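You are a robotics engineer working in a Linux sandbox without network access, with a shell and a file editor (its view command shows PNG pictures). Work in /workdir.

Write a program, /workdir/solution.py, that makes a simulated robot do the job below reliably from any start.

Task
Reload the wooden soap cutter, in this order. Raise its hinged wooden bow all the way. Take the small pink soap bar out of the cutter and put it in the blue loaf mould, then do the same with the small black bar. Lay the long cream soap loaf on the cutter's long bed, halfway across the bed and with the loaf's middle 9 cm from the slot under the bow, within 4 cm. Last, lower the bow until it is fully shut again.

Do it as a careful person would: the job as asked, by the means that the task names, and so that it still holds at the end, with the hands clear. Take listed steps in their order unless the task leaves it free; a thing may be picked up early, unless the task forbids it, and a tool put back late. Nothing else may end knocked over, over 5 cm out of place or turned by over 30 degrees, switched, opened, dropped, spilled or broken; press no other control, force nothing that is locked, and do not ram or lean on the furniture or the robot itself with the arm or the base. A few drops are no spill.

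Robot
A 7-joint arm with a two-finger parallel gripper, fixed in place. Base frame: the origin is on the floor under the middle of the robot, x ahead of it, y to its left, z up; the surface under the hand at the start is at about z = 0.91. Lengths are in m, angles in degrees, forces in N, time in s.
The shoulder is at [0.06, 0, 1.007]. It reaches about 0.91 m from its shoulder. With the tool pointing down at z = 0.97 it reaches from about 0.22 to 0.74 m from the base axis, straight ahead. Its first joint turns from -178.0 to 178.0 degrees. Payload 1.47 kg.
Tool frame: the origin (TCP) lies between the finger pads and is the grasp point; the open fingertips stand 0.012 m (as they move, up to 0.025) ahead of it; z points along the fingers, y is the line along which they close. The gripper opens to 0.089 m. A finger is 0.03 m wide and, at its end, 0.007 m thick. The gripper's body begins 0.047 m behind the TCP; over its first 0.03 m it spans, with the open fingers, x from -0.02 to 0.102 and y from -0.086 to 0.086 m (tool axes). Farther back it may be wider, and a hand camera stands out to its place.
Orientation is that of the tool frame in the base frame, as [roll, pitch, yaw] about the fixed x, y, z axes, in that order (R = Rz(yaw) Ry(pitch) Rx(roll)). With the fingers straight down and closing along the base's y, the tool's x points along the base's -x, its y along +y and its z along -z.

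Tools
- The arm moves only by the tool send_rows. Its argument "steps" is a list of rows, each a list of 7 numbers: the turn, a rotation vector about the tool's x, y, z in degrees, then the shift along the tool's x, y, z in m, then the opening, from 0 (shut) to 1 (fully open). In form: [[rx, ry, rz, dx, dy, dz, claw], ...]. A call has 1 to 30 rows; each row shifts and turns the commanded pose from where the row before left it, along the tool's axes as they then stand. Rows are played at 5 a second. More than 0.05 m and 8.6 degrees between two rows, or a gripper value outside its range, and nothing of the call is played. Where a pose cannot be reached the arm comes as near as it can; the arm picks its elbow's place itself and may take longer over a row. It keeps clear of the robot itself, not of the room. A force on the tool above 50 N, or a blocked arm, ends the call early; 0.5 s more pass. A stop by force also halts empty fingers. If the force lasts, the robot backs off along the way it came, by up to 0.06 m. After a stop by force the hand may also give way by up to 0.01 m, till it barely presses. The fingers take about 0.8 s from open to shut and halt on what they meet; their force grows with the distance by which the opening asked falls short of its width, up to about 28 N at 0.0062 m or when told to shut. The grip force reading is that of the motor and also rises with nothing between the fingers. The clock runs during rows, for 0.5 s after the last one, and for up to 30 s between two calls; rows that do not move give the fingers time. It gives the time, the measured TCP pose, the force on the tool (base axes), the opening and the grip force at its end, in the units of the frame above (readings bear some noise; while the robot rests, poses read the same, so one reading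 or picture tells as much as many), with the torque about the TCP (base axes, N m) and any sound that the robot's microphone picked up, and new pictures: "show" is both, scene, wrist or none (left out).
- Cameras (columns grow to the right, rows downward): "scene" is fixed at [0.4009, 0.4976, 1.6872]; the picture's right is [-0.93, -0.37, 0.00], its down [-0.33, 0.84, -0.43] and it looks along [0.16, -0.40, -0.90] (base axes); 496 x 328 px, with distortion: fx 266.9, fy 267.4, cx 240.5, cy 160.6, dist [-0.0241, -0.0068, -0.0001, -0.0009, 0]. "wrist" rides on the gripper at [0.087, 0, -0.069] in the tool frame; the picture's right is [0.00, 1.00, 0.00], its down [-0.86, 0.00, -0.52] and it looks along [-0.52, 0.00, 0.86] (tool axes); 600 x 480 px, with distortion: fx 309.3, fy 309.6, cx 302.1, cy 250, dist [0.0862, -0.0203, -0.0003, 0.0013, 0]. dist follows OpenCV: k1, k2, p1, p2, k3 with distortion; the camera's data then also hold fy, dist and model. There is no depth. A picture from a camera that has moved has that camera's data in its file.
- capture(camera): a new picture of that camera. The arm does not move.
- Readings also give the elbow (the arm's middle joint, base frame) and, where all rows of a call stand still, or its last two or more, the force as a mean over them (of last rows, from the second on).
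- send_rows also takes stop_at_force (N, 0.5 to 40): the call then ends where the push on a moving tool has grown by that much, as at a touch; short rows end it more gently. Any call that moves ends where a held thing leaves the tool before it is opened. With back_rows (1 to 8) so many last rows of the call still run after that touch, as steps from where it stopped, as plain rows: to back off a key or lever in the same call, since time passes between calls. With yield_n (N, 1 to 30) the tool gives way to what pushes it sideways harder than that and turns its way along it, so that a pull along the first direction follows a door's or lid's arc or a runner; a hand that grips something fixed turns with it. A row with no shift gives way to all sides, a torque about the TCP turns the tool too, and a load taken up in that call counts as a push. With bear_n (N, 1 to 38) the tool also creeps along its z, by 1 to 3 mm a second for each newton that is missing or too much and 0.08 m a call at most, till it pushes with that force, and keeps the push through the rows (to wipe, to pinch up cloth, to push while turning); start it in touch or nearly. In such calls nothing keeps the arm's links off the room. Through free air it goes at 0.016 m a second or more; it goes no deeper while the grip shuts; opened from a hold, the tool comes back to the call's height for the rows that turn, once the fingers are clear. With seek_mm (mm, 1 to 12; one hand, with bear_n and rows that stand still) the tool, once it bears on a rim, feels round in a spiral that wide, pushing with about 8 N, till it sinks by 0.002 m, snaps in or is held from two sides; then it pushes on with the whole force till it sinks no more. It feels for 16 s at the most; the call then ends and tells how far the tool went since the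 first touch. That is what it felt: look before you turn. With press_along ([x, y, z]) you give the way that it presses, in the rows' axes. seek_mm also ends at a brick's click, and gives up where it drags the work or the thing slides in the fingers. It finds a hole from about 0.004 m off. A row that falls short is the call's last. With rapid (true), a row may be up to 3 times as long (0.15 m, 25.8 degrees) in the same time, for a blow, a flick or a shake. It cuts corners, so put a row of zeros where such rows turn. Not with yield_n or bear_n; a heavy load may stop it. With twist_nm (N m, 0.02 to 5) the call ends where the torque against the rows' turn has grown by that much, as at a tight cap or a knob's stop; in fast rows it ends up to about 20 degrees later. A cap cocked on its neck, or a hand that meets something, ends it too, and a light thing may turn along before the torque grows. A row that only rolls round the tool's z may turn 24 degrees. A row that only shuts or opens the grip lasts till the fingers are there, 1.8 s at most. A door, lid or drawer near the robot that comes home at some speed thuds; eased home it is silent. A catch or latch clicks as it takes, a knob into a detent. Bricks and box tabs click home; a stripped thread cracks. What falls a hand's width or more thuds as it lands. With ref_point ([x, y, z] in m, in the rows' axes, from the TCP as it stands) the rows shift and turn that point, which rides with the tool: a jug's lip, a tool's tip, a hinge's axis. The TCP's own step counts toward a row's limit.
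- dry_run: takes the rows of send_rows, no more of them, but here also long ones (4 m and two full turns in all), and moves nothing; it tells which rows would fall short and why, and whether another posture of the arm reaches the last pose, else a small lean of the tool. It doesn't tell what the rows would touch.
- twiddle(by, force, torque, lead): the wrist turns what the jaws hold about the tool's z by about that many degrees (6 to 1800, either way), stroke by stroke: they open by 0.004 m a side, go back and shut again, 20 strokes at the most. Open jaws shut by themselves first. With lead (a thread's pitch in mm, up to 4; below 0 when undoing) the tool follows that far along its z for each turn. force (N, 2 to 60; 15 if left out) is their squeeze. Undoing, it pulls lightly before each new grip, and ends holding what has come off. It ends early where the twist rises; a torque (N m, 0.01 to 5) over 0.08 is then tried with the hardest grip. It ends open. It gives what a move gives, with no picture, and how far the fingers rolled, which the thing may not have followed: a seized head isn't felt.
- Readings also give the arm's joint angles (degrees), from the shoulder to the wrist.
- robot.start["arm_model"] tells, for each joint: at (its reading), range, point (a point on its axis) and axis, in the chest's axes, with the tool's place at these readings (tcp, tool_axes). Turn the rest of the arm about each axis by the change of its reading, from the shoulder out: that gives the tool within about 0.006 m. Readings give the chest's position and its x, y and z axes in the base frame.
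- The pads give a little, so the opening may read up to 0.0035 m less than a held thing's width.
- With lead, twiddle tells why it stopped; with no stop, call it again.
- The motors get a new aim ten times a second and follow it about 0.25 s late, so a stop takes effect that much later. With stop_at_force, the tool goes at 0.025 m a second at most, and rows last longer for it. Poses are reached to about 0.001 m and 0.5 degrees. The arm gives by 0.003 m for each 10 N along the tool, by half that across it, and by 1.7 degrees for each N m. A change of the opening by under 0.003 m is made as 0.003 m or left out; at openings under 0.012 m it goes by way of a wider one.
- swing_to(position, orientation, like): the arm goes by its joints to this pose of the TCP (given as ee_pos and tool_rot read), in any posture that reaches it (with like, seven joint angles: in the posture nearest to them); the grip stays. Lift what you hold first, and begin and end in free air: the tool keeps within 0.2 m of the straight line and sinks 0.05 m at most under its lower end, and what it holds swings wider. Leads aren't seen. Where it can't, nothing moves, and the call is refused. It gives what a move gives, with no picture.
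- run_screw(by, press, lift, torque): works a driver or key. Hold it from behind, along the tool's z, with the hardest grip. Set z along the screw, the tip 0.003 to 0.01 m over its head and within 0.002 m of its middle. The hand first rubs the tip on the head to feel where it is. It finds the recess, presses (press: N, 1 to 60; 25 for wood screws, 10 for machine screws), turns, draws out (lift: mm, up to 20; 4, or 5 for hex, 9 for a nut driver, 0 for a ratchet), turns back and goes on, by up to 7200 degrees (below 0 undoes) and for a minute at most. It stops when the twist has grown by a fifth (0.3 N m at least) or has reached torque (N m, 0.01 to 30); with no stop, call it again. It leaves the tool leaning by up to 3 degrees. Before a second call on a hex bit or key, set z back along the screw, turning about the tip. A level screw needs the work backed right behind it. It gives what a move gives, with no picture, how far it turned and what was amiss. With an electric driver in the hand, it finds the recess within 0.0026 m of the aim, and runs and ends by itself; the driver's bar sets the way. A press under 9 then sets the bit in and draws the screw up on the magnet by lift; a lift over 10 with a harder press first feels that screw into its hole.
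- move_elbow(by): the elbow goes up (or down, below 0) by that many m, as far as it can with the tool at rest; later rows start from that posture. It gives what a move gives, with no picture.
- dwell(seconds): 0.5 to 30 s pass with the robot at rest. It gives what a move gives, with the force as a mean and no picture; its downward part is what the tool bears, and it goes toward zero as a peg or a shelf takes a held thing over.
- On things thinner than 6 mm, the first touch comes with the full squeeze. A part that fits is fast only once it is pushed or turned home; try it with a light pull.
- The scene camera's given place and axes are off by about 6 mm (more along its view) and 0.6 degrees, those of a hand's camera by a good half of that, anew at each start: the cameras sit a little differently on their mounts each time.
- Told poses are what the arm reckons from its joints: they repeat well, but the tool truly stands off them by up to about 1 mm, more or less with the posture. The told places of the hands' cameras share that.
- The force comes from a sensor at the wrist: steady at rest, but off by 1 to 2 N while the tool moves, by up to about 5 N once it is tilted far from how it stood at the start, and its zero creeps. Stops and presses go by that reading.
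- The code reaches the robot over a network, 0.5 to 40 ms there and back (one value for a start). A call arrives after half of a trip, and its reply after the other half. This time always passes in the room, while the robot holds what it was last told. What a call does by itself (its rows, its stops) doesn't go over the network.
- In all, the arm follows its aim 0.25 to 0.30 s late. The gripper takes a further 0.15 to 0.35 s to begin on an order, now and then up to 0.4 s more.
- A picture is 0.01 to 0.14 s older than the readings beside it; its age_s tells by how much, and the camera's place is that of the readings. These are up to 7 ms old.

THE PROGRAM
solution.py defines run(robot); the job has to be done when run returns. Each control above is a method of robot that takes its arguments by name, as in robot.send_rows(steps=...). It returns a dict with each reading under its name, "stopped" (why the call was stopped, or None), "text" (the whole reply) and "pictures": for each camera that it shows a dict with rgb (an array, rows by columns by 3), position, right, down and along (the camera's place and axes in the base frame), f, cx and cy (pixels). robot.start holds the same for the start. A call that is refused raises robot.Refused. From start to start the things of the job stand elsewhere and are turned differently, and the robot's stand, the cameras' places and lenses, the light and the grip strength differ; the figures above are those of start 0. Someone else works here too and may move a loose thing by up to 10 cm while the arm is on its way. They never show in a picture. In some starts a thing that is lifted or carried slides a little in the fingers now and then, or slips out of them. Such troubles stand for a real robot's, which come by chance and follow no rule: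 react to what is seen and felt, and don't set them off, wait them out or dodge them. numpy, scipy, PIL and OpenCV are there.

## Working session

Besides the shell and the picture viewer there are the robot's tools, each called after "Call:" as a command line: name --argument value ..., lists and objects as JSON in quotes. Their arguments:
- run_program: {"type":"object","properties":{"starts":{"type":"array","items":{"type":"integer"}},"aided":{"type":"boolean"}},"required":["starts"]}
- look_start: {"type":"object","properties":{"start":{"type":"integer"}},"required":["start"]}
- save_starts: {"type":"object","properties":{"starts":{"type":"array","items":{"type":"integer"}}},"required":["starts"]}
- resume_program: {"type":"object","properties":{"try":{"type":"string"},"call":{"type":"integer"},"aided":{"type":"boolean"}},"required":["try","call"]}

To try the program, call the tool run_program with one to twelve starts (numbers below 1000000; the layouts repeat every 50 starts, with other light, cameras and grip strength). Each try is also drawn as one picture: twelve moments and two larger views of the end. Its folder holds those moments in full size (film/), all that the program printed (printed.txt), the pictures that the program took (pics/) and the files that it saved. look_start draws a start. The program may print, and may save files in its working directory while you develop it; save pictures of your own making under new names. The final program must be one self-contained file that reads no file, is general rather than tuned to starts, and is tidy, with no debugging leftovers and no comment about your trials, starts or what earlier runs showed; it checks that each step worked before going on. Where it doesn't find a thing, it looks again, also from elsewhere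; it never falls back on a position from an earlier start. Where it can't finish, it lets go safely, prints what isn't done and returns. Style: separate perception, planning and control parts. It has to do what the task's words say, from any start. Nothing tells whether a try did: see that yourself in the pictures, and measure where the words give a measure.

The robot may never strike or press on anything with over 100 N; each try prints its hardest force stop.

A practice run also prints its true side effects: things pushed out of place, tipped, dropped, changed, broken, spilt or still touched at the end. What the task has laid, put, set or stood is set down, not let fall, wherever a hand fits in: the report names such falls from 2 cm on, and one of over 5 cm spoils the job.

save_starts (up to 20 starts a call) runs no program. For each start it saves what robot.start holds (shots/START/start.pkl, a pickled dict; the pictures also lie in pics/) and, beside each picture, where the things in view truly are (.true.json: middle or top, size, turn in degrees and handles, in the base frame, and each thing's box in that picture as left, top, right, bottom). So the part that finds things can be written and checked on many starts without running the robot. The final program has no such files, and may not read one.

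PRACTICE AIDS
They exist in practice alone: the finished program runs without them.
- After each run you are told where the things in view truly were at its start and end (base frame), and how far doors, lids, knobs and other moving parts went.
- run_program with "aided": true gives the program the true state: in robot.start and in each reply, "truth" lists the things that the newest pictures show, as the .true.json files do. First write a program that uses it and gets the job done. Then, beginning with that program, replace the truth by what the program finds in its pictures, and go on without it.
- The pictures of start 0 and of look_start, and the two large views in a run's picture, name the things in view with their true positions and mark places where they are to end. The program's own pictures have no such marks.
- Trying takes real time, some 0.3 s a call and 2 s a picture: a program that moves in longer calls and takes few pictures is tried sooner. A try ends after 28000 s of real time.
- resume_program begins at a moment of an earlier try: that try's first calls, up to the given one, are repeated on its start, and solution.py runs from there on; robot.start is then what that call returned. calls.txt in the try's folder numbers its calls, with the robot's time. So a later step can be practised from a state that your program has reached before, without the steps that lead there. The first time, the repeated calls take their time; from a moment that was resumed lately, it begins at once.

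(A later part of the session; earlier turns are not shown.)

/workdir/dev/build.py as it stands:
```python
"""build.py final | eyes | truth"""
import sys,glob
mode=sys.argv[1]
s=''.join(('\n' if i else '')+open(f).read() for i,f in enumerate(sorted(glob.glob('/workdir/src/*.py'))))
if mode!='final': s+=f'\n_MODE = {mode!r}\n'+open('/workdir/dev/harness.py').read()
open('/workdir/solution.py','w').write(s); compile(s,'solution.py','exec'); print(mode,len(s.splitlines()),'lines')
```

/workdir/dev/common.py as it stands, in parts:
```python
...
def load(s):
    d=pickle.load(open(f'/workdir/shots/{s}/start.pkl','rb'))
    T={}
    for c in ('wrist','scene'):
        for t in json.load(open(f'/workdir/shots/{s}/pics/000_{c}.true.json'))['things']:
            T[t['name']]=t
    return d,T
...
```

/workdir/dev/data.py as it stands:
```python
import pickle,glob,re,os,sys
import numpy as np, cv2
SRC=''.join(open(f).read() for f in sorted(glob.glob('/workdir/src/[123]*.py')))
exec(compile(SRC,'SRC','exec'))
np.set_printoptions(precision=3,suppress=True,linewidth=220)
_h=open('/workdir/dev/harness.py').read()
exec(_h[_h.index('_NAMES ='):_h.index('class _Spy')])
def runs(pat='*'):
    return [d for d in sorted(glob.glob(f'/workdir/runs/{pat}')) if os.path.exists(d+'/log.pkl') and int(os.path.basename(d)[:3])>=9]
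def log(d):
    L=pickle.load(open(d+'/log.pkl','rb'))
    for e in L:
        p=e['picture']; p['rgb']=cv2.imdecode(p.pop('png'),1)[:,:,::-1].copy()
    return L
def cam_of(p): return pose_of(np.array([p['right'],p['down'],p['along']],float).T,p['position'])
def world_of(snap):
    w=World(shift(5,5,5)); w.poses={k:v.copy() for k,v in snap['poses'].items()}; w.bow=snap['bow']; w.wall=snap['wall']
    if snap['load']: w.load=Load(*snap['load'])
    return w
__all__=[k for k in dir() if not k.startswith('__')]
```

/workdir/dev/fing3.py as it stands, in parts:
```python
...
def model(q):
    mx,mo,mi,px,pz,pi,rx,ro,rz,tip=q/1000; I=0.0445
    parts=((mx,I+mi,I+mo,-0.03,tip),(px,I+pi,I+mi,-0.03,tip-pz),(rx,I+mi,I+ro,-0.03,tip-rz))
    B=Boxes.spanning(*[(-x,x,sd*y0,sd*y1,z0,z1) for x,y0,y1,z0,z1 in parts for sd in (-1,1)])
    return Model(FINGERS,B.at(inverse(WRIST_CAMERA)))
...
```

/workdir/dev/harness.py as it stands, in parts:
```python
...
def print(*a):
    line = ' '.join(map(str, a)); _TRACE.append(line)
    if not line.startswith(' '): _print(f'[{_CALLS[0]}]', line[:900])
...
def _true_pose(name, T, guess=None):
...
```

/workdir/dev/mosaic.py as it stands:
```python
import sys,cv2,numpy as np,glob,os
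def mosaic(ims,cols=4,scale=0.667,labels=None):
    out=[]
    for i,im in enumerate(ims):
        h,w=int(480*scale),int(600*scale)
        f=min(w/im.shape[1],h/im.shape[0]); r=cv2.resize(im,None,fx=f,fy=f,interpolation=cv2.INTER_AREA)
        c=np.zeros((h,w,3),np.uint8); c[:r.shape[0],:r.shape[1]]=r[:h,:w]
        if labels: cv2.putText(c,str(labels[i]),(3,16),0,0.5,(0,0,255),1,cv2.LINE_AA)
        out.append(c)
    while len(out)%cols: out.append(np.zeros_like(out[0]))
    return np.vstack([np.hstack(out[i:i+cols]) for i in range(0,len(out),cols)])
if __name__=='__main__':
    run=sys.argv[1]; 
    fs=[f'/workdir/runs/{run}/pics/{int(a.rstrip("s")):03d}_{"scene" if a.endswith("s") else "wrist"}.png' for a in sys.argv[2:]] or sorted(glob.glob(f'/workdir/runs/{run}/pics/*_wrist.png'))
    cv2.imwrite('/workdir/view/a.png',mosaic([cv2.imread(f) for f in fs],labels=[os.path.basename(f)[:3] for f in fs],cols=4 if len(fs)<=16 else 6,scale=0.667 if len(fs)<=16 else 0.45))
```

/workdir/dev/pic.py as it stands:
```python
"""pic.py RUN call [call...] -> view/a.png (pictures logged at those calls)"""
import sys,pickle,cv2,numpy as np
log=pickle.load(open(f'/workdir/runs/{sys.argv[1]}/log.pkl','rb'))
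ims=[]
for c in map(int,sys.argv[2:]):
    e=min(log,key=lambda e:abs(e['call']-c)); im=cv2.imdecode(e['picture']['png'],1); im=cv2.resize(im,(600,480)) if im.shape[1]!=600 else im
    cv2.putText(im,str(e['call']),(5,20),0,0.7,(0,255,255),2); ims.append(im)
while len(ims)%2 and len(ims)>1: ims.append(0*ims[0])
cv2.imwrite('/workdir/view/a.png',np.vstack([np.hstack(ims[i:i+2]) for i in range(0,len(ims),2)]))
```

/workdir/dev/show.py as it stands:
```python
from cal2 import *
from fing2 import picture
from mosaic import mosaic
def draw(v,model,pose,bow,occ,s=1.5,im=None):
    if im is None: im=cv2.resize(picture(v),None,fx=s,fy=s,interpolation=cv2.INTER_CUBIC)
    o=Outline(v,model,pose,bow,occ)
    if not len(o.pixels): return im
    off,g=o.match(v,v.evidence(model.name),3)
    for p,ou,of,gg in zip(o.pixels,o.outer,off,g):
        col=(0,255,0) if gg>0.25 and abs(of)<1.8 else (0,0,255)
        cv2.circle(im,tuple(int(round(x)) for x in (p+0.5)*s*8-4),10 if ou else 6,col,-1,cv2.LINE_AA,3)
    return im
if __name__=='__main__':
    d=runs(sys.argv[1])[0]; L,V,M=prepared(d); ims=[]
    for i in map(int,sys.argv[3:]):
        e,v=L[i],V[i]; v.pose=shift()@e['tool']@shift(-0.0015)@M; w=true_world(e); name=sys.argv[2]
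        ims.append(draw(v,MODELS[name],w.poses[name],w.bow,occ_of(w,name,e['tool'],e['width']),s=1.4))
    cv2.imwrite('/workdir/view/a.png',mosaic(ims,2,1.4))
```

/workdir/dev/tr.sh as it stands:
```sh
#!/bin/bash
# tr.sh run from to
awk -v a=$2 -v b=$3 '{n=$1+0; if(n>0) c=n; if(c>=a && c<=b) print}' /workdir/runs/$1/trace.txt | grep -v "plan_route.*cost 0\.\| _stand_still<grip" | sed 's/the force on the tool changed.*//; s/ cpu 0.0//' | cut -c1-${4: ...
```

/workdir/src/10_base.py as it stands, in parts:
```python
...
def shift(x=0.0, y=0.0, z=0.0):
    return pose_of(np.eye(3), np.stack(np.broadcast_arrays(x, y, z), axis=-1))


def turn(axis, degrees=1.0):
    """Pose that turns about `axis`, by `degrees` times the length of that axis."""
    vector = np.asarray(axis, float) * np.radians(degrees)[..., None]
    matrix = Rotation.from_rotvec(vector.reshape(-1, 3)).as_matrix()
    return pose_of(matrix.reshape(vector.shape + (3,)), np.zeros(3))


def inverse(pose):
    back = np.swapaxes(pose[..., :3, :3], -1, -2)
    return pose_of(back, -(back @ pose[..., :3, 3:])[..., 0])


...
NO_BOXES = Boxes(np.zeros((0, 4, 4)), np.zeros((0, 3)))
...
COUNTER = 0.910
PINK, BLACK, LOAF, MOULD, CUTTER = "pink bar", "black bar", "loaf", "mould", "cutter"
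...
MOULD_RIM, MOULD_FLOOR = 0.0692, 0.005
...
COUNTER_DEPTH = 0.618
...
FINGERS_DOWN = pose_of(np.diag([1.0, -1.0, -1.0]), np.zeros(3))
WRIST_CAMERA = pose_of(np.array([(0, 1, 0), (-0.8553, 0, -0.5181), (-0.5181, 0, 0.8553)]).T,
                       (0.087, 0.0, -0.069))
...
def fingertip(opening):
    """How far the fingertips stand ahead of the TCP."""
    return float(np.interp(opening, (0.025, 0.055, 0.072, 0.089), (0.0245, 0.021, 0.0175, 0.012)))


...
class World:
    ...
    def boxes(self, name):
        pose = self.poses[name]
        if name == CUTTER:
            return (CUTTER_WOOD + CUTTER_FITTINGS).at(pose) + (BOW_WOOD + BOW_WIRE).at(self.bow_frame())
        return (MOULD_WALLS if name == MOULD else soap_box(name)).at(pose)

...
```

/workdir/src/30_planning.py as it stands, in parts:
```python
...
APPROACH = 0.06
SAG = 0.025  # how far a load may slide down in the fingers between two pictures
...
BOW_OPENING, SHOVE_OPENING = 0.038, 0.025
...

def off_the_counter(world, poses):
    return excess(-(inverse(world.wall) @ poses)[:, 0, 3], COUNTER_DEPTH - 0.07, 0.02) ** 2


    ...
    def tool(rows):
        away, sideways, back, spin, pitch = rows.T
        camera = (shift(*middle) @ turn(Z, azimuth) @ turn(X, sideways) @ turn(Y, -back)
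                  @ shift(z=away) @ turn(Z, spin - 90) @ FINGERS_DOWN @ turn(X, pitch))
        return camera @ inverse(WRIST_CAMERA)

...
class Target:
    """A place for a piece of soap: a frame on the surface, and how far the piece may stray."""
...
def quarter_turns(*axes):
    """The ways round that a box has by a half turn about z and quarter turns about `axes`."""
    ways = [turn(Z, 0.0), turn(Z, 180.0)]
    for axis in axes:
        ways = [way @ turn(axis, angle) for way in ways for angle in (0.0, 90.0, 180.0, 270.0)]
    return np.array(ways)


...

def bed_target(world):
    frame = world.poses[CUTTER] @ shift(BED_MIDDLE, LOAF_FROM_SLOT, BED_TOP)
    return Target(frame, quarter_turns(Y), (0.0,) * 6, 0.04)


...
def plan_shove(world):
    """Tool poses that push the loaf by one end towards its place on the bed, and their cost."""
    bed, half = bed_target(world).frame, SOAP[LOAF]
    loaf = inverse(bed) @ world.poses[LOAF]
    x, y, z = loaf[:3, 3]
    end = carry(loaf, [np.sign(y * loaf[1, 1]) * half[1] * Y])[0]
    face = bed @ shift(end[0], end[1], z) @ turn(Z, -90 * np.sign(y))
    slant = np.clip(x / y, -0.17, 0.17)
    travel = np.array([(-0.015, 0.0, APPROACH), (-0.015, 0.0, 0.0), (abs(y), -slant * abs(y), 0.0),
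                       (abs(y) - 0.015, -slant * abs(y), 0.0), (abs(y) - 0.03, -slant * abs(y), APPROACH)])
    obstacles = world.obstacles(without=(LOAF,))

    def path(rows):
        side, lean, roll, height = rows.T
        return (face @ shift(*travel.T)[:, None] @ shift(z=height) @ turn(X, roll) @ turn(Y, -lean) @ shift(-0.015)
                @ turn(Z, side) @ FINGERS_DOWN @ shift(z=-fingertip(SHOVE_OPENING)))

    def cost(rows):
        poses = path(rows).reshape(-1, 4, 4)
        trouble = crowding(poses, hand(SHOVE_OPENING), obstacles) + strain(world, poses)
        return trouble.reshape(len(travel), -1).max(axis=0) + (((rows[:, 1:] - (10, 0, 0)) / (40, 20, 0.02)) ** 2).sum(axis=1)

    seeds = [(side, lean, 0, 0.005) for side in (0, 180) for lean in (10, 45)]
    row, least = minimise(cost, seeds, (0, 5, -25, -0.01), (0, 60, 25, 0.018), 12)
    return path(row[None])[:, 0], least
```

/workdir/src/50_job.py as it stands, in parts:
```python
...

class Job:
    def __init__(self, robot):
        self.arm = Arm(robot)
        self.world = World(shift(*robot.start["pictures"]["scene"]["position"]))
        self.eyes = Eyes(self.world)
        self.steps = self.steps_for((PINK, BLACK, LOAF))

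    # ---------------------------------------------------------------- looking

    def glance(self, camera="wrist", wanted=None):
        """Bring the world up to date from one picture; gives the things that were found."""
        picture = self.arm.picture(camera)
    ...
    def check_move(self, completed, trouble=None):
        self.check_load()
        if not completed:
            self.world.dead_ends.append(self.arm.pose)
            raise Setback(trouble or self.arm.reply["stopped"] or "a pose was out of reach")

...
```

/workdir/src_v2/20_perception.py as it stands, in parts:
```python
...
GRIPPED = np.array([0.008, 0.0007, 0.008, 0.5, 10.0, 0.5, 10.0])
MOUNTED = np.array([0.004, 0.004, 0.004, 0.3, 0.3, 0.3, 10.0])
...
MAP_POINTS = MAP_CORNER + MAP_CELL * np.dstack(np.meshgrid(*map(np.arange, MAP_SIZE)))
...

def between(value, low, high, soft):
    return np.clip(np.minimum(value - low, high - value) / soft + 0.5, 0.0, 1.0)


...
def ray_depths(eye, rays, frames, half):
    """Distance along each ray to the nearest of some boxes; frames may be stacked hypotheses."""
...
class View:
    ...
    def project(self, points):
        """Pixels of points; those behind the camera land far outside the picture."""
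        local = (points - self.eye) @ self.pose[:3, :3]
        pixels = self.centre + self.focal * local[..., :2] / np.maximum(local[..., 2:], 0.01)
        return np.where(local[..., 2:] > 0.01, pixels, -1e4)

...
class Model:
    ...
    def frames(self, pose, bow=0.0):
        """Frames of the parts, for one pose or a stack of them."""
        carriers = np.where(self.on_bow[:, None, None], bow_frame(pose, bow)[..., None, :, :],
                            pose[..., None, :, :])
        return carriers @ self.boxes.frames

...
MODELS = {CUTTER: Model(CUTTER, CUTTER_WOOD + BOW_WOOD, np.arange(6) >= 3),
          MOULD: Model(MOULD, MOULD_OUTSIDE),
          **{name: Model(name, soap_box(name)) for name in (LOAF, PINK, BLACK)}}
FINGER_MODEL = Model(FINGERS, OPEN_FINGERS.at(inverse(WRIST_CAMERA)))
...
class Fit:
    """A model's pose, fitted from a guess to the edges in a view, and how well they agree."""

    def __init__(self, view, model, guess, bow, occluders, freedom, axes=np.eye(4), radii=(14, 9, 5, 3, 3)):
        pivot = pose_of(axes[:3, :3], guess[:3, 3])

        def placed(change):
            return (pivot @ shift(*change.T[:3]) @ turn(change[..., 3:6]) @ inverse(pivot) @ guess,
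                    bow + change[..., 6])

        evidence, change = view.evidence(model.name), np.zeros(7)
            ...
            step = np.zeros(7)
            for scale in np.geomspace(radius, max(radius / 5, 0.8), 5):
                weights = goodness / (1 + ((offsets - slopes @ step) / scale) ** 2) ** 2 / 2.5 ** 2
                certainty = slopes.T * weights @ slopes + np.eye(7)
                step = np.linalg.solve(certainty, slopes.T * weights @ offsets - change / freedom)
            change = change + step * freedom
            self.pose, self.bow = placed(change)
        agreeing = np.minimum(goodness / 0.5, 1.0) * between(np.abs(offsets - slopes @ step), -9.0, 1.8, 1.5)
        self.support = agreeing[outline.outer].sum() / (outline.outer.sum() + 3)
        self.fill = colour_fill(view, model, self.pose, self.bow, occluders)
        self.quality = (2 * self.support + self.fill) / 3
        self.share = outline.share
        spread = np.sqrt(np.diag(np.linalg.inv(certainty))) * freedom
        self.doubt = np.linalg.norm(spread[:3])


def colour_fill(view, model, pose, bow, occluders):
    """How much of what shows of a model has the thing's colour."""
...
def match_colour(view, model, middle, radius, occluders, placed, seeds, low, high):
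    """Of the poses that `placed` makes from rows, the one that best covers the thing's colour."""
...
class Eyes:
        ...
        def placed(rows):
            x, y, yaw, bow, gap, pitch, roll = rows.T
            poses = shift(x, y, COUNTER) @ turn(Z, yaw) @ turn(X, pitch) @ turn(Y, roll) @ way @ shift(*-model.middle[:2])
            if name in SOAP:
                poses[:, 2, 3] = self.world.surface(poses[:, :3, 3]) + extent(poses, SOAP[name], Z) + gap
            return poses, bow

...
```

```bash
cd /workdir && dev/tr.sh 019_start76 31 45 250 | sed 's/ q\[[^]]*\] e\[[^]]*\]//'; python3 - <<'E'
import pickle
L=pickle.load(open('/workdir/runs/019_start76/log.pkl','rb'))
for e in L:
    if 28<e['call']<66:
        T=e['all_truth']; print(e['call'],T['cutter bow']['now'],T['cutter bow']['pivot'],T.get('caustic soda tub',{}).get('centre'),T.get('caustic soda tub',{}).get('size'))
E
python3 dev/pic.py 019_start76 60 75
```

```text
  31 t69.1 travel<approach<grip_bow n7 p[0.4721, 0.3406, 1.191] F[0.0, -0.1, 0.0] w0.0377 
    32 see wrist in approach want cutter: cutter[-2 0 -0 0d] bow 47.0/46.0 cpu 0.7
  33 t71.6 slide<reach_for<grip_bow n2 p[0.4745, 0.3433, 1.1867] F[-0.2, -0.1, -0.1] w0.0377 
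  34 t75.2 feel_towards<reach_for<grip_bow n14 p[0.4987, 0.3708, 1.1454] F[0.0, -0.1, -0.2] w0.0377 
  35 t76.6 grip<reach_for<grip_bow n1 p[0.4989, 0.3706, 1.1456] F[1.2, -1.3, -0.4] w0.018 mean force: [0.49, -0.53, -0.31]
  36 t80.2 swing_bow<bow_to_stop<turn_bow n15 p[0.5413, 0.4136, 1.1422] F[-0.4, -1.0, -0.3] w0.018 mean force: [-0.47, -1.35, -0.23]
  37 t81.7 swing_bow<bow_to_stop<turn_bow n5 p[0.5476, 0.4202, 1.1408] F[-4.2, -4.0, 1.0] w0.018 mean force: [-4.25, -3.9, 1.08]
  38 t83.5 grip<turn_bow<persist n1 p[0.5475, 0.4202, 1.1408] F[-0.2, 0.1, -0.4] w0.0377 mean force: [-0.22, -0.2, -0.23]
  39 t85.1 slide<turn_bow<persist n5 p[0.5364, 0.4047, 1.1956] F[0.0, 0.0, -0.3] w0.0377 
  40 t87.3 travel<inspect<turn_bow n8 p[0.3838, 0.3529, 1.2583] F[-0.1, -0.2, -0.2] w0.0377 
  41 t88.2 inspect<turn_bow<persist n0 p[0.3841, 0.3532, 1.2583] F[0.0, -0.2, -0.4] w0.0377 out of reach, approached as far as the arm can: row 1
    42 see wrist in inspect want cutter: black bar[-2 -0 0 1d] cutter[-2 -0 -0 0d] loaf[-1 0 -0 0d] mould[-1 0 -0 0d] pink bar[-1 0 0 1d] bow 65.4/65.6 cpu 1.1
    plan_stroke: cost 2.0 cpu 0.2
  43 t91.0 grip<grip_bow<turn_bow n1 p[0.384, 0.3532, 1.2582] F[-0.1, -0.3, -0.4] w0.0377 mean force: [-0.02, -0.16, -0.32]
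  44 t93.3 travel<approach<grip_bow n8 p[0.5261, 0.3951, 1.1964] F[0.0, -0.1, -0.4] w0.0377 
    45 see wrist in approach want cutter: cutter[-1 -0 -0 0d] bow 65.4/65.6 cpu 0.8
32 46.0 [0.508, 0.389, 0.95] [0.629, 0.488, 0.952] [0.068, 0.068, 0.085]
42 65.6 [0.508, 0.391, 0.95] [0.63, 0.49, 0.952] [0.068, 0.068, 0.085]
45 65.6 [0.508, 0.391, 0.95] [0.63, 0.49, 0.952] [0.068, 0.068, 0.085]
60 66.7 [0.51, 0.393, 0.95] [0.639, 0.497, 0.952] [0.068, 0.068, 0.085]
62 66.7 [0.51, 0.393, 0.95] [0.639, 0.497, 0.952] [0.068, 0.068, 0.085]
65 66.7 [0.51, 0.393, 0.95] [0.639, 0.497, 0.952] [0.068, 0.068, 0.085]
```

View /workdir/view/a.png

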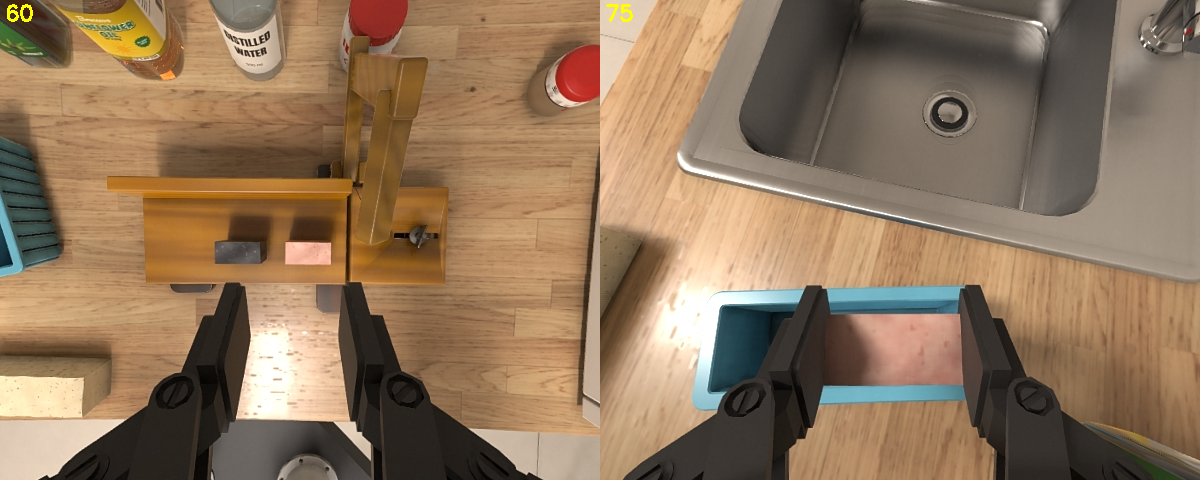

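```bash
cd /workdir/dev && cat > hover.py <<'E'
import glob,pickle
from data import *
R={}
for f in sorted(glob.glob('/workdir/runs/01[2-9]*/log.pkl')+glob.glob('/workdir/runs/02*/log.pkl')):
    for e in pickle.load(open(f,'rb')):
        n=e['wanted']
        if e['who'] in('set_down','approach') and n in e['found'] and n in e['before']['poses']:
            q=_true_pose(n,e['truth'],e['after']['poses'][n])
            if q is None: continue
            a,b=(np.linalg.norm((e[k]['poses'][n]-q)[:2,3])*1000 for k in('before','after'))
            R.setdefault((e['who'],n),[]).append((a,b,f.split('/')[3],e['call']))
for k,v in R.items():
    a=np.array([x[:2] for x in v]); print(k,len(v),'before',np.percentile(a[:,0],[50,90,99,100]),'after',np.percentile(a[:,1],[50,90,99,100]))
    print('    ',[(round(x[0]),round(x[1]),x[2],x[3]) for x in v if x[1]>3.5 or (x[0]>4 and k[1]!=CUTTER)])
E
python3 hover.py; cat case.py | head -40
```

```text
('approach', 'cutter') 326 before [1.326 2.387 3.182 4.136] after [1.286 2.255 3.221 4.136]
     [(3, 4, '013_start3', 111), (3, 4, '015_start22', 110)]
('approach', 'pink bar') 54 before [0.694 1.378 1.751 1.841] after [0.706 1.313 1.65  1.688]
     []
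('set_down', 'mould') 103 before [0.816 1.687 2.381 8.241] after [0.866 1.693 5.43  8.241]
     [(1, 5, '015_start34', 59), (2, 8, '019_start76', 75), (8, 1, '019_start76', 80)]
('approach', 'black bar') 56 before [0.719 1.389 1.838 1.981] after [0.788 1.547 2.189 2.367]
     []
('approach', 'loaf') 61 before [ 0.839  1.794 83.748 92.04 ] after [0.664 1.217 2.221 3.119]
     [(78, 1, '012_start21', 91), (68, 3, '015_start20', 90), (92, 1, '019_start38', 92), (63, 1, '019_start75', 96)]
('set_down', 'cutter') 53 before [1.258 2.698 2.958 3.119] after [2.301 4.138 4.783 4.784]
     [(0, 4, '012_start21', 107), (3, 4, '013_start3', 100), (1, 5, '013_start33', 129), (1, 4, '015_start19', 98), (3, 5, '015_start22', 99), (1, 5, '015_start31', 99), (0, 4, '019_start38', 108), (1, 5, '019_start83', 112)]
from data import *
from show import draw
from mosaic import mosaic
N={'c':CUTTER,'m':MOULD,'l':LOAF,'p':PINK,'b':BLACK}; ims=[]
for a in sys.argv[1:]:
    run,i,n=a.split(':'); name=N[n]; L=log(runs(run)[0]); e=L[int(i)]
    w=World(shift(5,5,5)); E=Eyes(w)
    for k in L[:5]: E.calibrated(k['picture'],k['camera'],k['tool'],k['width'])
    v=E.calibrated(e['picture'],e['camera'],e['tool'],e['width']); w=E.world=world_of(e['after'])
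    if w.load and w.load.name==name:
        occ=hand(e['width']).grown(0.002).at(e['tool']); p=e['tool']@w.load.held; f=Fit(v,MODELS[name],p,0,occ,GRIPPED,e['tool'])
    else:
        occ=w.hand(e['width']).grown(0.002).at(e['tool'])+w.things(without=(name,)); p=w.poses[name]; f=Fit(v,MODELS[name],p,w.bow,occ,RESTING)
    print(a,'q %.2f sup %.2f fill %.2f share %.2f doubt %.1f'%(f.quality,getattr(f,'support',0),getattr(f,'fill',0),f.share,1000*f.doubt),1000*(f.pose-p)[:3,3],f.bow)
    ims+=[draw(v,MODELS[name],f.pose,f.bow,occ,s=1),cv2.cvtColor((255*v.evidence(name)).astype(np.uint8),cv2.COLOR_GRAY2BGR)]
cv2.imwrite('/workdir/view/a.png',mosaic(ims,4,0.8))
```

```bash
cd /workdir && python3 dev/build.py final && python3 - <<'E'
import ast,re,collections
s=open('solution.py').read(); t=ast.parse(s)
words=collections.Counter(re.findall(r'[A-Za-z_]\w*',s))
defs=set()
for n in ast.walk(t):
    if isinstance(n,(ast.FunctionDef,ast.ClassDef)): defs.add(n.name)
    if isinstance(n,ast.Name) and isinstance(n.ctx,ast.Store): defs.add(n.id)
    if isinstance(n,ast.Attribute) and isinstance(n.ctx,ast.Store): defs.add(n.attr)
    if isinstance(n,ast.arg): defs.add(n.arg)
print('used once:',[d for d in defs if words[d]<2])
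# per function unused locals/args
for f in ast.walk(t):
    if isinstance(f,ast.FunctionDef):
        st={n.id for n in ast.walk(f) if isinstance(n,ast.Name) and isinstance(n.ctx,ast.Store)}|{a.arg for a in f.args.args}
        ld={n.id for n in ast.walk(f) if isinstance(n,ast.Name) and isinstance(n.ctx,ast.Load)}
        u=st-ld-{'_','self','cls'}
        if u: print(f.name,u)
stored={n.attr for n in ast.walk(t) if isinstance(n,ast.Attribute) and isinstance(n.ctx,ast.Store)}
loaded={n.attr for n in ast.walk(t) if isinstance(n,ast.Attribute) and isinstance(n.ctx,ast.Load)}
print('attrs',stored-loaded)
L=s.splitlines()
print([ (w,sum(len(l)>w for l in L)) for w in (100,110,115,120)])
for i,l in enumerate(L):
    if len(l)>112: print(i+1,len(l),l)
E
python3 -m pyflakes solution.py 2>&1 | head; python3 -m black --version 2>&1 | head -1
```

```text
final 1566 lines
used once: ['run', '__add__']
attrs set()
[(100, 77), (110, 18), (115, 10), (120, 4)]
389 119         return between(red, -0.07, 0.08, 0.03) * between(yellow, -0.10, 0.11, 0.03) * between(green, -0.07, 0.06, 0.03)
395 120         return between(green, -0.55, -0.12, 0.08) * between(red, -0.20, 0.30, 0.06) * between(yellow, -0.40, 0.05, 0.06)
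430 115         red, green, blue = np.moveaxis(np.log(cv2.GaussianBlur(cv2.undistort(rgb, *lens), (0, 0), 0.7) + 6), -1, 0)
548 124             return sum(values[:, 4 + offset:values.shape[1] - 4 + offset] for offset in range(start, stop)) / (stop - start)
582 119             slopes = ((view.project(outline.weights @ corners) - outline.pixels) * outline.normal).sum(axis=2).T / 0.01
622 115         return (ray_depths(view.eye, rays, model.frames(*placed(rows)), model.boxes.half) < hidden_beyond) @ -worth
693 116                 fit = Fit(view, FINGER_MODEL, WRIST_CAMERA, 0.0, NO_BOXES, MOUNTED, WRIST_CAMERA, (20, 12, 7, 4, 3))
695 113                     self.mount, self.mount_quality = WRIST_CAMERA @ inverse(fit.pose) @ WRIST_CAMERA, fit.quality
708 116             self.counter = between((wall[:2, 3] - MAP_POINTS) @ wall[:2, 0], 0.0, COUNTER_DEPTH + 0.02, 0.001) > 0.5
734 119         fit = max((Fit(view, MODELS[load.name], guess, 0.0, occluders, GRIPPED, tool) for guess in guesses), key=merit)
774 113             unusual = 0.05 * (1 - abs(fit.pose[2, 2])) + 0.08 * min(max(distance / 0.006, angle / 6.0), 1.0) ** 2
783 122             poses = shift(x, y, COUNTER) @ turn(Z, yaw) @ turn(X, pitch) @ turn(Y, roll) @ way @ shift(*-model.middle[:2])
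795 113         pose, bow = match_colour(view, model, spot, model.radius + play / 2, occluders, placed, seeds, low, high)
1034 113     return Target(frame, quarter_turns(X), (0.010, 0.042, 25.0, 20.0, 12.0, 0.04), MOULD_RIM + SAG + 0.005, cost)
1198 115         return (face @ shift(*travel.T)[:, None] @ shift(z=height) @ turn(X, roll) @ turn(Y, -lean) @ shift(-0.015)
1204 126         return trouble.reshape(len(travel), -1).max(axis=0) + (((rows[:, 1:] - (10, 0, 0)) / (40, 20, 0.02)) ** 2).sum(axis=1)
1518 122         self.check_move(arm.pose[2, 3] - place.tool[2, 3] < 0.007, f"the {world.load.name} met something on its way down")
python3.13: No module named pyflakes
python3.13: No module named black
```

```bash
cd /workdir && python3 - <<'E'
def edit(p,pairs):
    s=open(p).read()
    for a,b in pairs:
        assert s.count(a)==1,(p,a,s.count(a))
        s=s.replace(a,b)
    open(p,'w').write(s)
edit('src/20_perception.py',[
("""        return between(red, -0.07, 0.08, 0.03) * between(yellow, -0.10, 0.11, 0.03) * between(green, -0.07, 0.06, 0.03)
""","""        return (between(red, -0.07, 0.08, 0.03) * between(yellow, -0.10, 0.11, 0.03)
                * between(green, -0.07, 0.06, 0.03))
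"""),
("""        return between(green, -0.55, -0.12, 0.08) * between(red, -0.20, 0.30, 0.06) * between(yellow, -0.40, 0.05, 0.06)
""","""        return (between(green, -0.55, -0.12, 0.08) * between(red, -0.20, 0.30, 0.06)
                * between(yellow, -0.40, 0.05, 0.06))
"""),
("""def between(value, low, high, soft):
""","""def between(value, low, high, soft):
    \"\"\"1 inside a range and 0 outside it, with ramps `soft` wide.\"\"\"
"""),
("""        red, green, blue = np.moveaxis(np.log(cv2.GaussianBlur(cv2.undistort(rgb, *lens), (0, 0), 0.7) + 6), -1, 0)
""","""        smooth = cv2.GaussianBlur(cv2.undistort(rgb, *lens), (0, 0), 0.7)
        red, green, blue = np.moveaxis(np.log(smooth + 6), -1, 0)
"""),
("""            return sum(values[:, 4 + offset:values.shape[1] - 4 + offset] for offset in range(start, stop)) / (stop - start)
""","""            shifted = [values[:, 4 + offset:len(steps) - 4 + offset] for offset in range(start, stop)]
            return sum(shifted) / len(shifted)
"""),
("""            slopes = ((view.project(outline.weights @ corners) - outline.pixels) * outline.normal).sum(axis=2).T / 0.01
""","""            flow = view.project(outline.weights @ corners) - outline.pixels
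            slopes = (flow * outline.normal).sum(axis=2).T / 0.01
"""),
("""        return (ray_depths(view.eye, rays, model.frames(*placed(rows)), model.boxes.half) < hidden_beyond) @ -worth
""","""        depths = ray_depths(view.eye, rays, model.frames(*placed(rows)), model.boxes.half)
        return (depths < hidden_beyond) @ -worth
"""),
("""                fit = Fit(view, FINGER_MODEL, WRIST_CAMERA, 0.0, NO_BOXES, MOUNTED, WRIST_CAMERA, (20, 12, 7, 4, 3))
""","""                fit = Fit(view, FINGER_MODEL, WRIST_CAMERA, 0.0, NO_BOXES, MOUNTED, WRIST_CAMERA,
                          radii=(20, 12, 7, 4, 3))
"""),
("""                    self.mount, self.mount_quality = WRIST_CAMERA @ inverse(fit.pose) @ WRIST_CAMERA, fit.quality
""","""                    self.mount = WRIST_CAMERA @ inverse(fit.pose) @ WRIST_CAMERA
                    self.mount_quality = fit.quality
"""),
("""            self.counter = between((wall[:2, 3] - MAP_POINTS) @ wall[:2, 0], 0.0, COUNTER_DEPTH + 0.02, 0.001) > 0.5
""","""            from_wall = (wall[:2, 3] - MAP_POINTS) @ wall[:2, 0]
            self.counter = (0.0 < from_wall) & (from_wall < COUNTER_DEPTH + 0.02)
"""),
("""        fit = max((Fit(view, MODELS[load.name], guess, 0.0, occluders, GRIPPED, tool) for guess in guesses), key=merit)
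""","""        fits = [Fit(view, MODELS[load.name], guess, 0.0, occluders, GRIPPED, tool) for guess in guesses]
        fit = max(fits, key=merit)
"""),
("""            unusual = 0.05 * (1 - abs(fit.pose[2, 2])) + 0.08 * min(max(distance / 0.006, angle / 6.0), 1.0) ** 2
""","""            propped = min(max(distance / 0.006, angle / 6.0), 1.0)
            unusual = 0.05 * (1 - abs(fit.pose[2, 2])) + 0.08 * propped ** 2
"""),
("""            poses = shift(x, y, COUNTER) @ turn(Z, yaw) @ turn(X, pitch) @ turn(Y, roll) @ way @ shift(*-model.middle[:2])
""","""            poses = (shift(x, y, COUNTER) @ turn(Z, yaw) @ turn(X, pitch) @ turn(Y, roll) @ way
                     @ shift(*-model.middle[:2]))
"""),
("""        pose, bow = match_colour(view, model, spot, model.radius + play / 2, occluders, placed, seeds, low, high)
""","""        radius = model.radius + play / 2
        pose, bow = match_colour(view, model, spot, radius, occluders, placed, seeds, low, high)
"""),
('''    """A model's pose, fitted from a guess to the edges in a view, and how well they agree."""
''','''    """A model's pose, fitted from a guess to the edges in a view.

    `quality` tells how well edges and colour agree, `share` how much of the outline
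    shows, and `doubt` how uncertain the position is.
    """
'''),
("""        self.support = agreeing[outline.outer].sum() / (outline.outer.sum() + 3)
        self.fill = colour_fill(view, model, self.pose, self.bow, occluders)
        self.quality = (2 * self.support + self.fill) / 3
""","""        support = agreeing[outline.outer].sum() / (outline.outer.sum() + 3)
        self.quality = (2 * support + colour_fill(view, model, self.pose, self.bow, occluders)) / 3
"""),
])
edit('src/30_planning.py',[
("""    return Target(frame, quarter_turns(X), (0.010, 0.042, 25.0, 20.0, 12.0, 0.04), MOULD_RIM + SAG + 0.005, cost)
""","""    stray = (0.010, 0.042, 25.0, 20.0, 12.0, 0.04)
    return Target(frame, quarter_turns(X), stray, MOULD_RIM + SAG + 0.005, cost)
"""),
("""    slant = np.clip(x / y, -0.17, 0.17)
    travel = np.array([(-0.015, 0.0, APPROACH), (-0.015, 0.0, 0.0), (abs(y), -slant * abs(y), 0.0),
                       (abs(y) - 0.015, -slant * abs(y), 0.0), (abs(y) - 0.03, -slant * abs(y), APPROACH)])
""","""    ahead, aside = abs(y), -np.sign(y) * np.clip(x, -0.17 * abs(y), 0.17 * abs(y))
    travel = np.array([(-0.015, 0.0, APPROACH), (-0.015, 0.0, 0.0), (ahead, aside, 0.0),
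                       (ahead - 0.015, aside, 0.0), (ahead - 0.03, aside, APPROACH)])
"""),
("""        return (face @ shift(*travel.T)[:, None] @ shift(z=height) @ turn(X, roll) @ turn(Y, -lean) @ shift(-0.015)
                @ turn(Z, side) @ FINGERS_DOWN @ shift(z=-fingertip(SHOVE_OPENING)))
""","""        tips = shift(z=height) @ turn(X, roll) @ turn(Y, -lean) @ shift(-0.015) @ turn(Z, side)
        return face @ shift(*travel.T)[:, None] @ tips @ FINGERS_DOWN @ shift(z=-fingertip(SHOVE_OPENING))
"""),
("""        return trouble.reshape(len(travel), -1).max(axis=0) + (((rows[:, 1:] - (10, 0, 0)) / (40, 20, 0.02)) ** 2).sum(axis=1)
""","""        return (trouble.reshape(len(travel), -1).max(axis=0)
                + (((rows[:, 1:] - (10, 0, 0)) / (40, 20, 0.02)) ** 2).sum(axis=1))
"""),
("""def bed_target(world):
""","""def bed_target(world):
    \"\"\"Along the long bed, halfway across it.\"\"\"
"""),
("""def off_the_counter(world, poses):
""","""def off_the_counter(world, poses):
    \"\"\"Cost of being near or beyond the counter's front edge.\"\"\"
"""),
])
edit('src/50_job.py',[
("""        self.check_move(arm.pose[2, 3] - place.tool[2, 3] < 0.007, f"the {world.load.name} met something on its way down")
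""","""        is_down = arm.pose[2, 3] - place.tool[2, 3] < 0.007
        self.check_move(is_down, f"the {world.load.name} met something on its way down")
"""),
("""class Job:
""","""class Job:
    \"\"\"The steps of the job, each checked by touch and by sight.\"\"\"

"""),
])
E
python3 dev/build.py final; awk 'length>110{print FILENAME":"FNR": "length": "$0}' src/*.py; cat src/50_job.py
```

```text
final 1590 lines
src/30_planning.py:303: 112:         trouble = (crowding(on_the_way, opened, self.obstacles) + strain(self.world, on_the_way)).reshape(4, -1)

# ======================================================================== the job

TRIES = 7
BOW_MARKS = (BOW_SHUT, 24.0, 47.0, BOW_OPEN)
OVERVIEWS = from_polar([(azimuth, 0.33, 1.27, 0.0, -40.0, 0.0) for azimuth in (35.0, 0.0, 70.0)])


class Job:
    """The steps of the job, each checked by touch and by sight."""

    def __init__(self, robot):
        self.arm = Arm(robot)
        self.world = World(shift(*robot.start["pictures"]["scene"]["position"]))
        self.eyes = Eyes(self.world)
        self.steps = self.steps_for((PINK, BLACK, LOAF))

    # ---------------------------------------------------------------- looking

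    def glance(self, camera="wrist", wanted=None):
        """Bring the world up to date from one picture; gives the things that were found."""
        picture = self.arm.picture(camera)
        return self.eyes.observe(picture, camera, self.arm.pose, self.arm.width, wanted)

    def lookouts(self):
        """Tool poses to search from: high over the counter, then over the mould and the cutter."""
        yield from OVERVIEWS
        for holder in (MOULD, CUTTER):
            if holder in self.world.poses and self.world.wall is not None:
                yield plan_look(self.world, holder, self.arm.pose, [])

    def inspect(self, name):
        """Find a thing from close by, from elsewhere if it does not show; gives all that showed with it."""
        viewpoints = []
        for lookout in itertools.chain((None, None), self.lookouts()):
            if lookout is not None:
                self.travel(lookout)
                if name not in self.glance(wanted=name) and name not in self.glance("scene", name):
                    continue
            if name in self.world.poses and self.world.wall is not None:
                self.travel(plan_look(self.world, name, self.arm.pose, viewpoints))
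                self.arm.lift_elbow()
                found = self.glance(wanted=name)
                if name in found:
                    return found
                viewpoints.append(self.arm.pose @ WRIST_CAMERA)
                self.glance("scene", name)
        raise Impasse(f"the {name} is nowhere to be seen")

    def survey(self):
        self.glance("scene")
        self.glance()
        for name in (CUTTER, MOULD, LOAF):
            self.persist(self.inspect, name)

    # ----------------------------------------------------------------- moving

    def travel(self, goal):
        route, cost = plan_route(self.world, self.arm.pose, self.arm.last_joint, self.arm.width, goal)
        if cost >= FORBIDDEN:
            raise Setback("there is no free way")
        self.check_move(self.arm.follow(route))

    def approach(self, name, offset):
        """Go to a pose that is given in the frame of a thing, and see that the thing is still there."""
        def goal():
            return (self.world.bow_frame() if name == CUTTER else self.world.poses[name]) @ offset

        expected = goal()
        self.travel(expected)
        if name not in self.glance(wanted=name):
            self.inspect(name)
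            self.travel(goal())
        if has_moved(expected, goal()):
            raise Setback(f"the {name} is not where it was")

    def check_move(self, completed, trouble=None):
        self.check_load()
        if not completed:
            self.world.dead_ends.append(self.arm.pose)
            raise Setback(trouble or self.arm.reply["stopped"] or "a pose was out of reach")

    def check_load(self):
        load = self.world.load
        if load and not self.arm.holds(load.width):
            self.world.let_go(self.arm.pose)
            raise Setback(f"the {load.name} slipped out of the fingers")

    def get_clear(self):
        """After a setback: let go of what is not carried, and back out into free air."""
        if not self.world.load:
            self.arm.grip(min(self.arm.width + PICK_PLAY, FULL_OPENING))
        way_out = plan_way_out(self.world, self.arm.pose, self.arm.width)
        self.arm.slide(way_out, 0.008)

    def persist(self, step, *arguments):
        """Carry out a step, trying again after setbacks."""
        for _ in range(TRIES):
            try:
                return step(*arguments)
            except Setback as setback:
                reason = str(setback)
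                print(f"Trying again: {reason}.")
                self.get_clear()
        raise Impasse(reason)

    # ---------------------------------------------------------------- the bow

    def turn_bow(self, goal):
        """Turn the bow, stroke by stroke, until it is felt and seen to be at its stop."""
        way = 1 if goal == BOW_OPEN else -1
        self.inspect(CUTTER)
        for push, tolerance in ((2.2, 1.5), (4.0, 3.5)):
            for mark in BOW_MARKS[::way]:
                if mark == goal or (mark - self.world.bow) * way > 8.0:
                    self.grip_bow(mark)
                    if mark == goal:
                        self.bow_to_stop(goal, way, push)
                    else:
                        self.swing_bow(mark)
                    self.arm.grip(BOW_OPENING)
                    self.check_move(self.arm.slide(self.arm.pose @ shift(z=-APPROACH)))
            self.inspect(CUTTER)
            if (goal - self.world.bow) * way < tolerance:
                return
        raise Setback("the bow is not at its stop")

    def grip_bow(self, end):
        world = self.world
        grip, cost = plan_stroke(world, world.bow, end)
        if cost >= FORBIDDEN:
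            raise Setback("the bow cannot be reached")
        self.arm.grip(BOW_OPENING)
        self.approach(CUTTER, grip @ shift(z=-APPROACH))
        if end < min(world.bow, BOW_OPEN) and not world.in_place(LOAF):
            raise Relapse("the loaf has left its place")
        self.reach_for(world.bow_frame() @ grip, BOW_WIDTH, "bow")

    def swing_bow(self, end):
        """Turn the gripped bow about its hinge; gives the force that it pushes back with."""
        world, arm = self.world, self.arm
        angles = np.r_[np.linspace(world.bow, end, int(abs(end - world.bow) / 1.5) + 2)[1:], end, end]
        arc = bow_frame(world.poses[CUTTER], angles) @ inverse(world.bow_frame()) @ arm.pose
        if not arm.follow(arc, stop_at_force=14.0):
            raise Setback("the bow is blocked")
        if not arm.holds(BOW_WIDTH):
            raise Setback("the bow slipped out of the fingers")
        world.bow = end
        hinge = world.bow_frame()
        shutting = np.cross(arm.pose[:3, 3] - hinge[:3, 3], hinge[:3, 1])
        return arm.force @ shutting / np.linalg.norm(shutting)

    def bow_to_stop(self, stop, way, push):
        """Turn the gripped bow on in small steps until it pushes back harder by `push`."""
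        friction = way * self.swing_bow(stop - way * np.clip((stop - self.world.bow) * way - 2.0, 0.0, 3.0))
        for beyond in np.linspace(0.0, 3.0, 6):
            if way * self.swing_bow(stop + way * beyond) > friction + push:
                break
        self.world.bow = stop

    def reach_for(self, grasp, width, name):
        """From just behind a grasp, go in and shut the fingers on something of that width."""
        self.check_move(self.arm.slide(grasp @ shift(z=-APPROACH + 0.005)))
        arrived = self.arm.feel_towards(grasp, force=4.0) or difference(self.arm.pose, grasp)[0] < 0.003
        self.check_move(arrived, f"the fingers met something on their way to the {name}")
        self.arm.grip(0.0)
        if not self.arm.holds(width, slack=0.008):
            raise Setback(f"the fingers did not get hold of the {name}")

    # --------------------------------------------------------------- the soap

    def is_in_place(self, name):
        """Look whether a piece of soap is in its place, and find it if it is not."""
        if name not in self.inspect(holder_of(name)) or not self.world.in_place(name):
            self.inspect(name)
        return self.world.in_place(name)

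    def move_soap(self, name):
        """Take a piece of soap to its place, by way of the counter if it needs a new grip."""
        for _ in range(9):
            if self.world.load:
                self.set_down()
            elif self.is_in_place(name):
                return
            else:
                axis, grasp, cost = plan_pick(self.world, name)
                if cost < FORBIDDEN:
                    self.pick_up(name, axis, grasp)
                elif name == LOAF and self.world.is_over(CUTTER, self.world.poses[name][:3, 3]):
                    self.shove_loaf()
                else:
                    raise Setback(f"the {name} cannot be gripped where it is")
        raise Setback(f"the {name} does not stay in its place")

    def shove_loaf(self):
        """Push the loaf along the bed, where it lies too near the fence for a finger."""
        world, arm = self.world, self.arm
        path, cost = plan_shove(world)
        if cost >= FORBIDDEN:
            raise Setback("the loaf cannot be reached where it is")
        arm.grip(SHOVE_OPENING)
        self.approach(LOAF, inverse(world.poses[LOAF]) @ path[0])
        for pose, force in zip(path[1:], (4.0, 9.0, 9.0, 9.0)):
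            self.check_move(arm.feel_towards(pose, force), "the fingers met something while pushing the loaf")
        world.move(LOAF, path[2] @ inverse(path[1]) @ world.poses[LOAF])

    def pick_up(self, name, axis, grasp):
        world, arm = self.world, self.arm
        width, grip = 2 * SOAP[name][axis], inverse(world.poses[name]) @ grasp
        arm.grip(width + PICK_PLAY)
        self.approach(name, grip @ shift(z=-APPROACH))
        self.reach_for(world.poses[name] @ grip, width, name)
        world.take(name, axis, arm.pose, arm.width)
        self.check_move(arm.slide(shift(z=APPROACH) @ arm.pose, 0.01))
        self.glance()

    def set_down(self):
        world, arm = self.world, self.arm
        name, holder = world.load.name, holder_of(world.load.name)
        place = plan_set_down(world, arm.pose)
        self.travel(place.hover)
        if holder not in self.glance(wanted=holder) and not place.parked:
            self.inspect(holder)
            self.travel(place.hover)
        expected, place = place, plan_set_down(world, arm.pose, place)
        if has_moved(expected.tool, place.tool, 0.03):
            raise Setback(f"the place for the {name} is not where it was")
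        self.check_move(arm.slide(place.hover))
        self.lower(place)

    def lower(self, place):
        """Lower the load until it rests, let go of it and rise."""
        world, arm = self.world, self.arm
        arm.feel_towards(shift(z=-0.006 * (place.gap < 0.002)) @ place.tool, force=3.5, slow_for=0.02)
        is_down = arm.pose[2, 3] - place.tool[2, 3] < 0.007
        self.check_move(is_down, f"the {world.load.name} met something on its way down")
        arm.grip(place.opening)
        world.let_go(arm.pose)
        self.check_move(arm.slide(shift(z=place.hover[2, 3] - arm.pose[2, 3]) @ arm.pose, 0.008))

    # ---------------------------------------------------------- the whole job

    def steps_for(self, names):
        return [("raise the bow", self.turn_bow, BOW_OPEN),
                *((f"move the {name} to the {holder_of(name)}", self.move_soap, name) for name in names),
                ("shut the bow", self.turn_bow, BOW_SHUT)]

    def reload(self):
        """Take the steps in their order, look the result over, and mend it if need be."""
        self.survey()
        for _ in range(3):
            try:
                while self.steps:
                    self.persist(*self.steps[0][1:])
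                    self.steps.pop(0)
            except Relapse as relapse:
                print(f"Going back: {relapse}.")
            astray = [name for name in SOAP if not self.persist(self.is_in_place, name)]
            if not astray and not self.steps:
                return
            self.steps = self.steps_for(astray)
        raise Impasse("the soap does not stay in its place")

    def give_up(self):
        """Set down whatever is still carried, and move the hand clear."""
        if self.world.load:
            place = plan_set_down(self.world, self.arm.pose, park=True)
            self.travel(place.hover)
            self.lower(place)
        self.travel(OVERVIEWS[0])


def run(robot):
    job = Job(robot)
    try:
        job.reload()
        print("The cutter is reloaded.")
    except (Impasse, robot.Refused) as reason:
        undone = "; ".join(step[0] for step in job.steps) or "the last check"
        print(f"Stopped, as {reason}. Not done: {undone}.")
        try:
            job.persist(job.give_up)
        except (Impasse, robot.Refused) as reason:
            print(f"The hand is not clear, as {reason}.")
```

```bash
cd /workdir && grep -H -B1 "slipped out" runs/0[01]*/trace.txt | grep -v "^--" | grep -v "Trying" | sed 's/ q\[[^]]*\] e\[[^]]*\]//; s/runs\///; s/\/trace.txt-//; s/the commanded.*//' | cut -c1-200; grep -h "Trying again" runs/01*/trace.txt | sort | uniq -c; ls runs | grep -c "^01"
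```

```text
010_start3  93 t191.4 slide<pick_up<move_soap n8 p[0.3246, 0.4505, 1.0197] F[0.0, -0.4, 0.2] w0.0 q[17, 12, 47, 98, -9, 74, -12] stopped in row 8: the held thing left the tool; 
010_start3  108 t220.3 travel<set_down<move_soap n14 p[0.3972, 0.3691, 1.0262] F[-0.6, -0.3, 0.5] w0.0132 q[-11, 8, 62, 102, -8, 74, -29] stopped in row 6: the held thing left the tool; 
010_start5  102 t204.6 slide<pick_up<move_soap n7 p[0.0255, 0.6867, 1.0112] F[-0.1, -0.1, 0.1] w0.0129 q[-63, -28, 146, 86, 32, 49, -36] stops so far: 1 stopped in row 6: the held thing left the tool;
011_start10  75 t143.9 slide<pick_up<move_soap n8 p[0.2475, 0.4284, 1.0696] F[0.2, -0.4, 0.5] w0.0412 stopped in row 8: the held thing left the tool; 
011_start29  53 t102.6 slide<pick_up<move_soap n7 p[0.4331, 0.3875, 1.0639] F[-0.6, 0.0, 0.1] w0.0344 stopped in row 5: the held thing left the tool; 
013_start13  79 t174.7 slide<pick_up<move_soap n7 p[0.5784, 0.114, 1.0681] F[0.3, 0.3, 0.5] w0.0391 stopped in row 5: the held thing left the tool; 
013_start13  114 t254.7 travel<set_down<move_soap n16 p[0.4895, 0.3234, 1.0201] F[0.2, 0.3, 0.6] w0.0177 stopped in row 7: the held thing left the tool; 
013_start13  127 t283.3 slide<pick_up<move_soap n8 p[0.4401, 0.3811, 1.0093] F[-0.1, 0.2, -0.2] w0.0119 stopped in row 8: the held thing left the tool; 
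013_start9  88 t194.7 travel<set_down<move_soap n7 p[0.0997, 0.5852, 1.073] F[0.5, 0.2, -0.4] w0.0155 stopped in row 5: the held thing left the tool; 
014_start12  96 t219.6 slide<pick_up<move_soap n7 p[0.0404, 0.4587, 1.0055] F[-0.5, 0.0, -0.3] w0.0385 stopped in row 7: the held thing left the tool; 
014_start15  74 t172.1 slide<pick_up<move_soap n8 p[0.4261, 0.1243, 1.0656] F[-0.5, 0.1, -0.2] w0.0412 stopped in row 7: the held thing left the tool; 
014_start5  99 t227.4 slide<pick_up<move_soap n7 p[0.026, 0.6867, 1.0166] F[-0.1, 0.1, 0.0] w0.028 stopped in row 7: the held thing left the tool; 
015_start30  54 t118.6 slide<pick_up<move_soap n8 p[0.5754, 0.137, 1.0797] F[1.2, -0.6, -0.4] w0.03 stopped in row 7: the held thing left the tool; 
019_start83  53 t117.3 slide<pick_up<move_soap n8 p[0.2871, 0.539, 1.0661] F[0.3, 0.1, 0.2] w0.0 stopped in row 5: the held thing left the tool; 
      1 Trying again: the black bar met something on its way down.
      4 Trying again: the black bar slipped out of the fingers.
     14 Trying again: the bow cannot be reached.
      1 Trying again: the bow is not at its stop.
      1 Trying again: the cutter is not where it was.
      1 Trying again: the fingers met something on their way to the pink bar.
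      7 Trying again: the loaf cannot be gripped where it is.
      5 Trying again: the loaf is not where it was.
      1 Trying again: the loaf met something on its way down.
      7 Trying again: the loaf slipped out of the fingers.
      1 Trying again: the pink bar met something on its way down.
      3 Trying again: the pink bar slipped out of the fingers.
      2 Trying again: the place for the black bar is not where it was.
71
```

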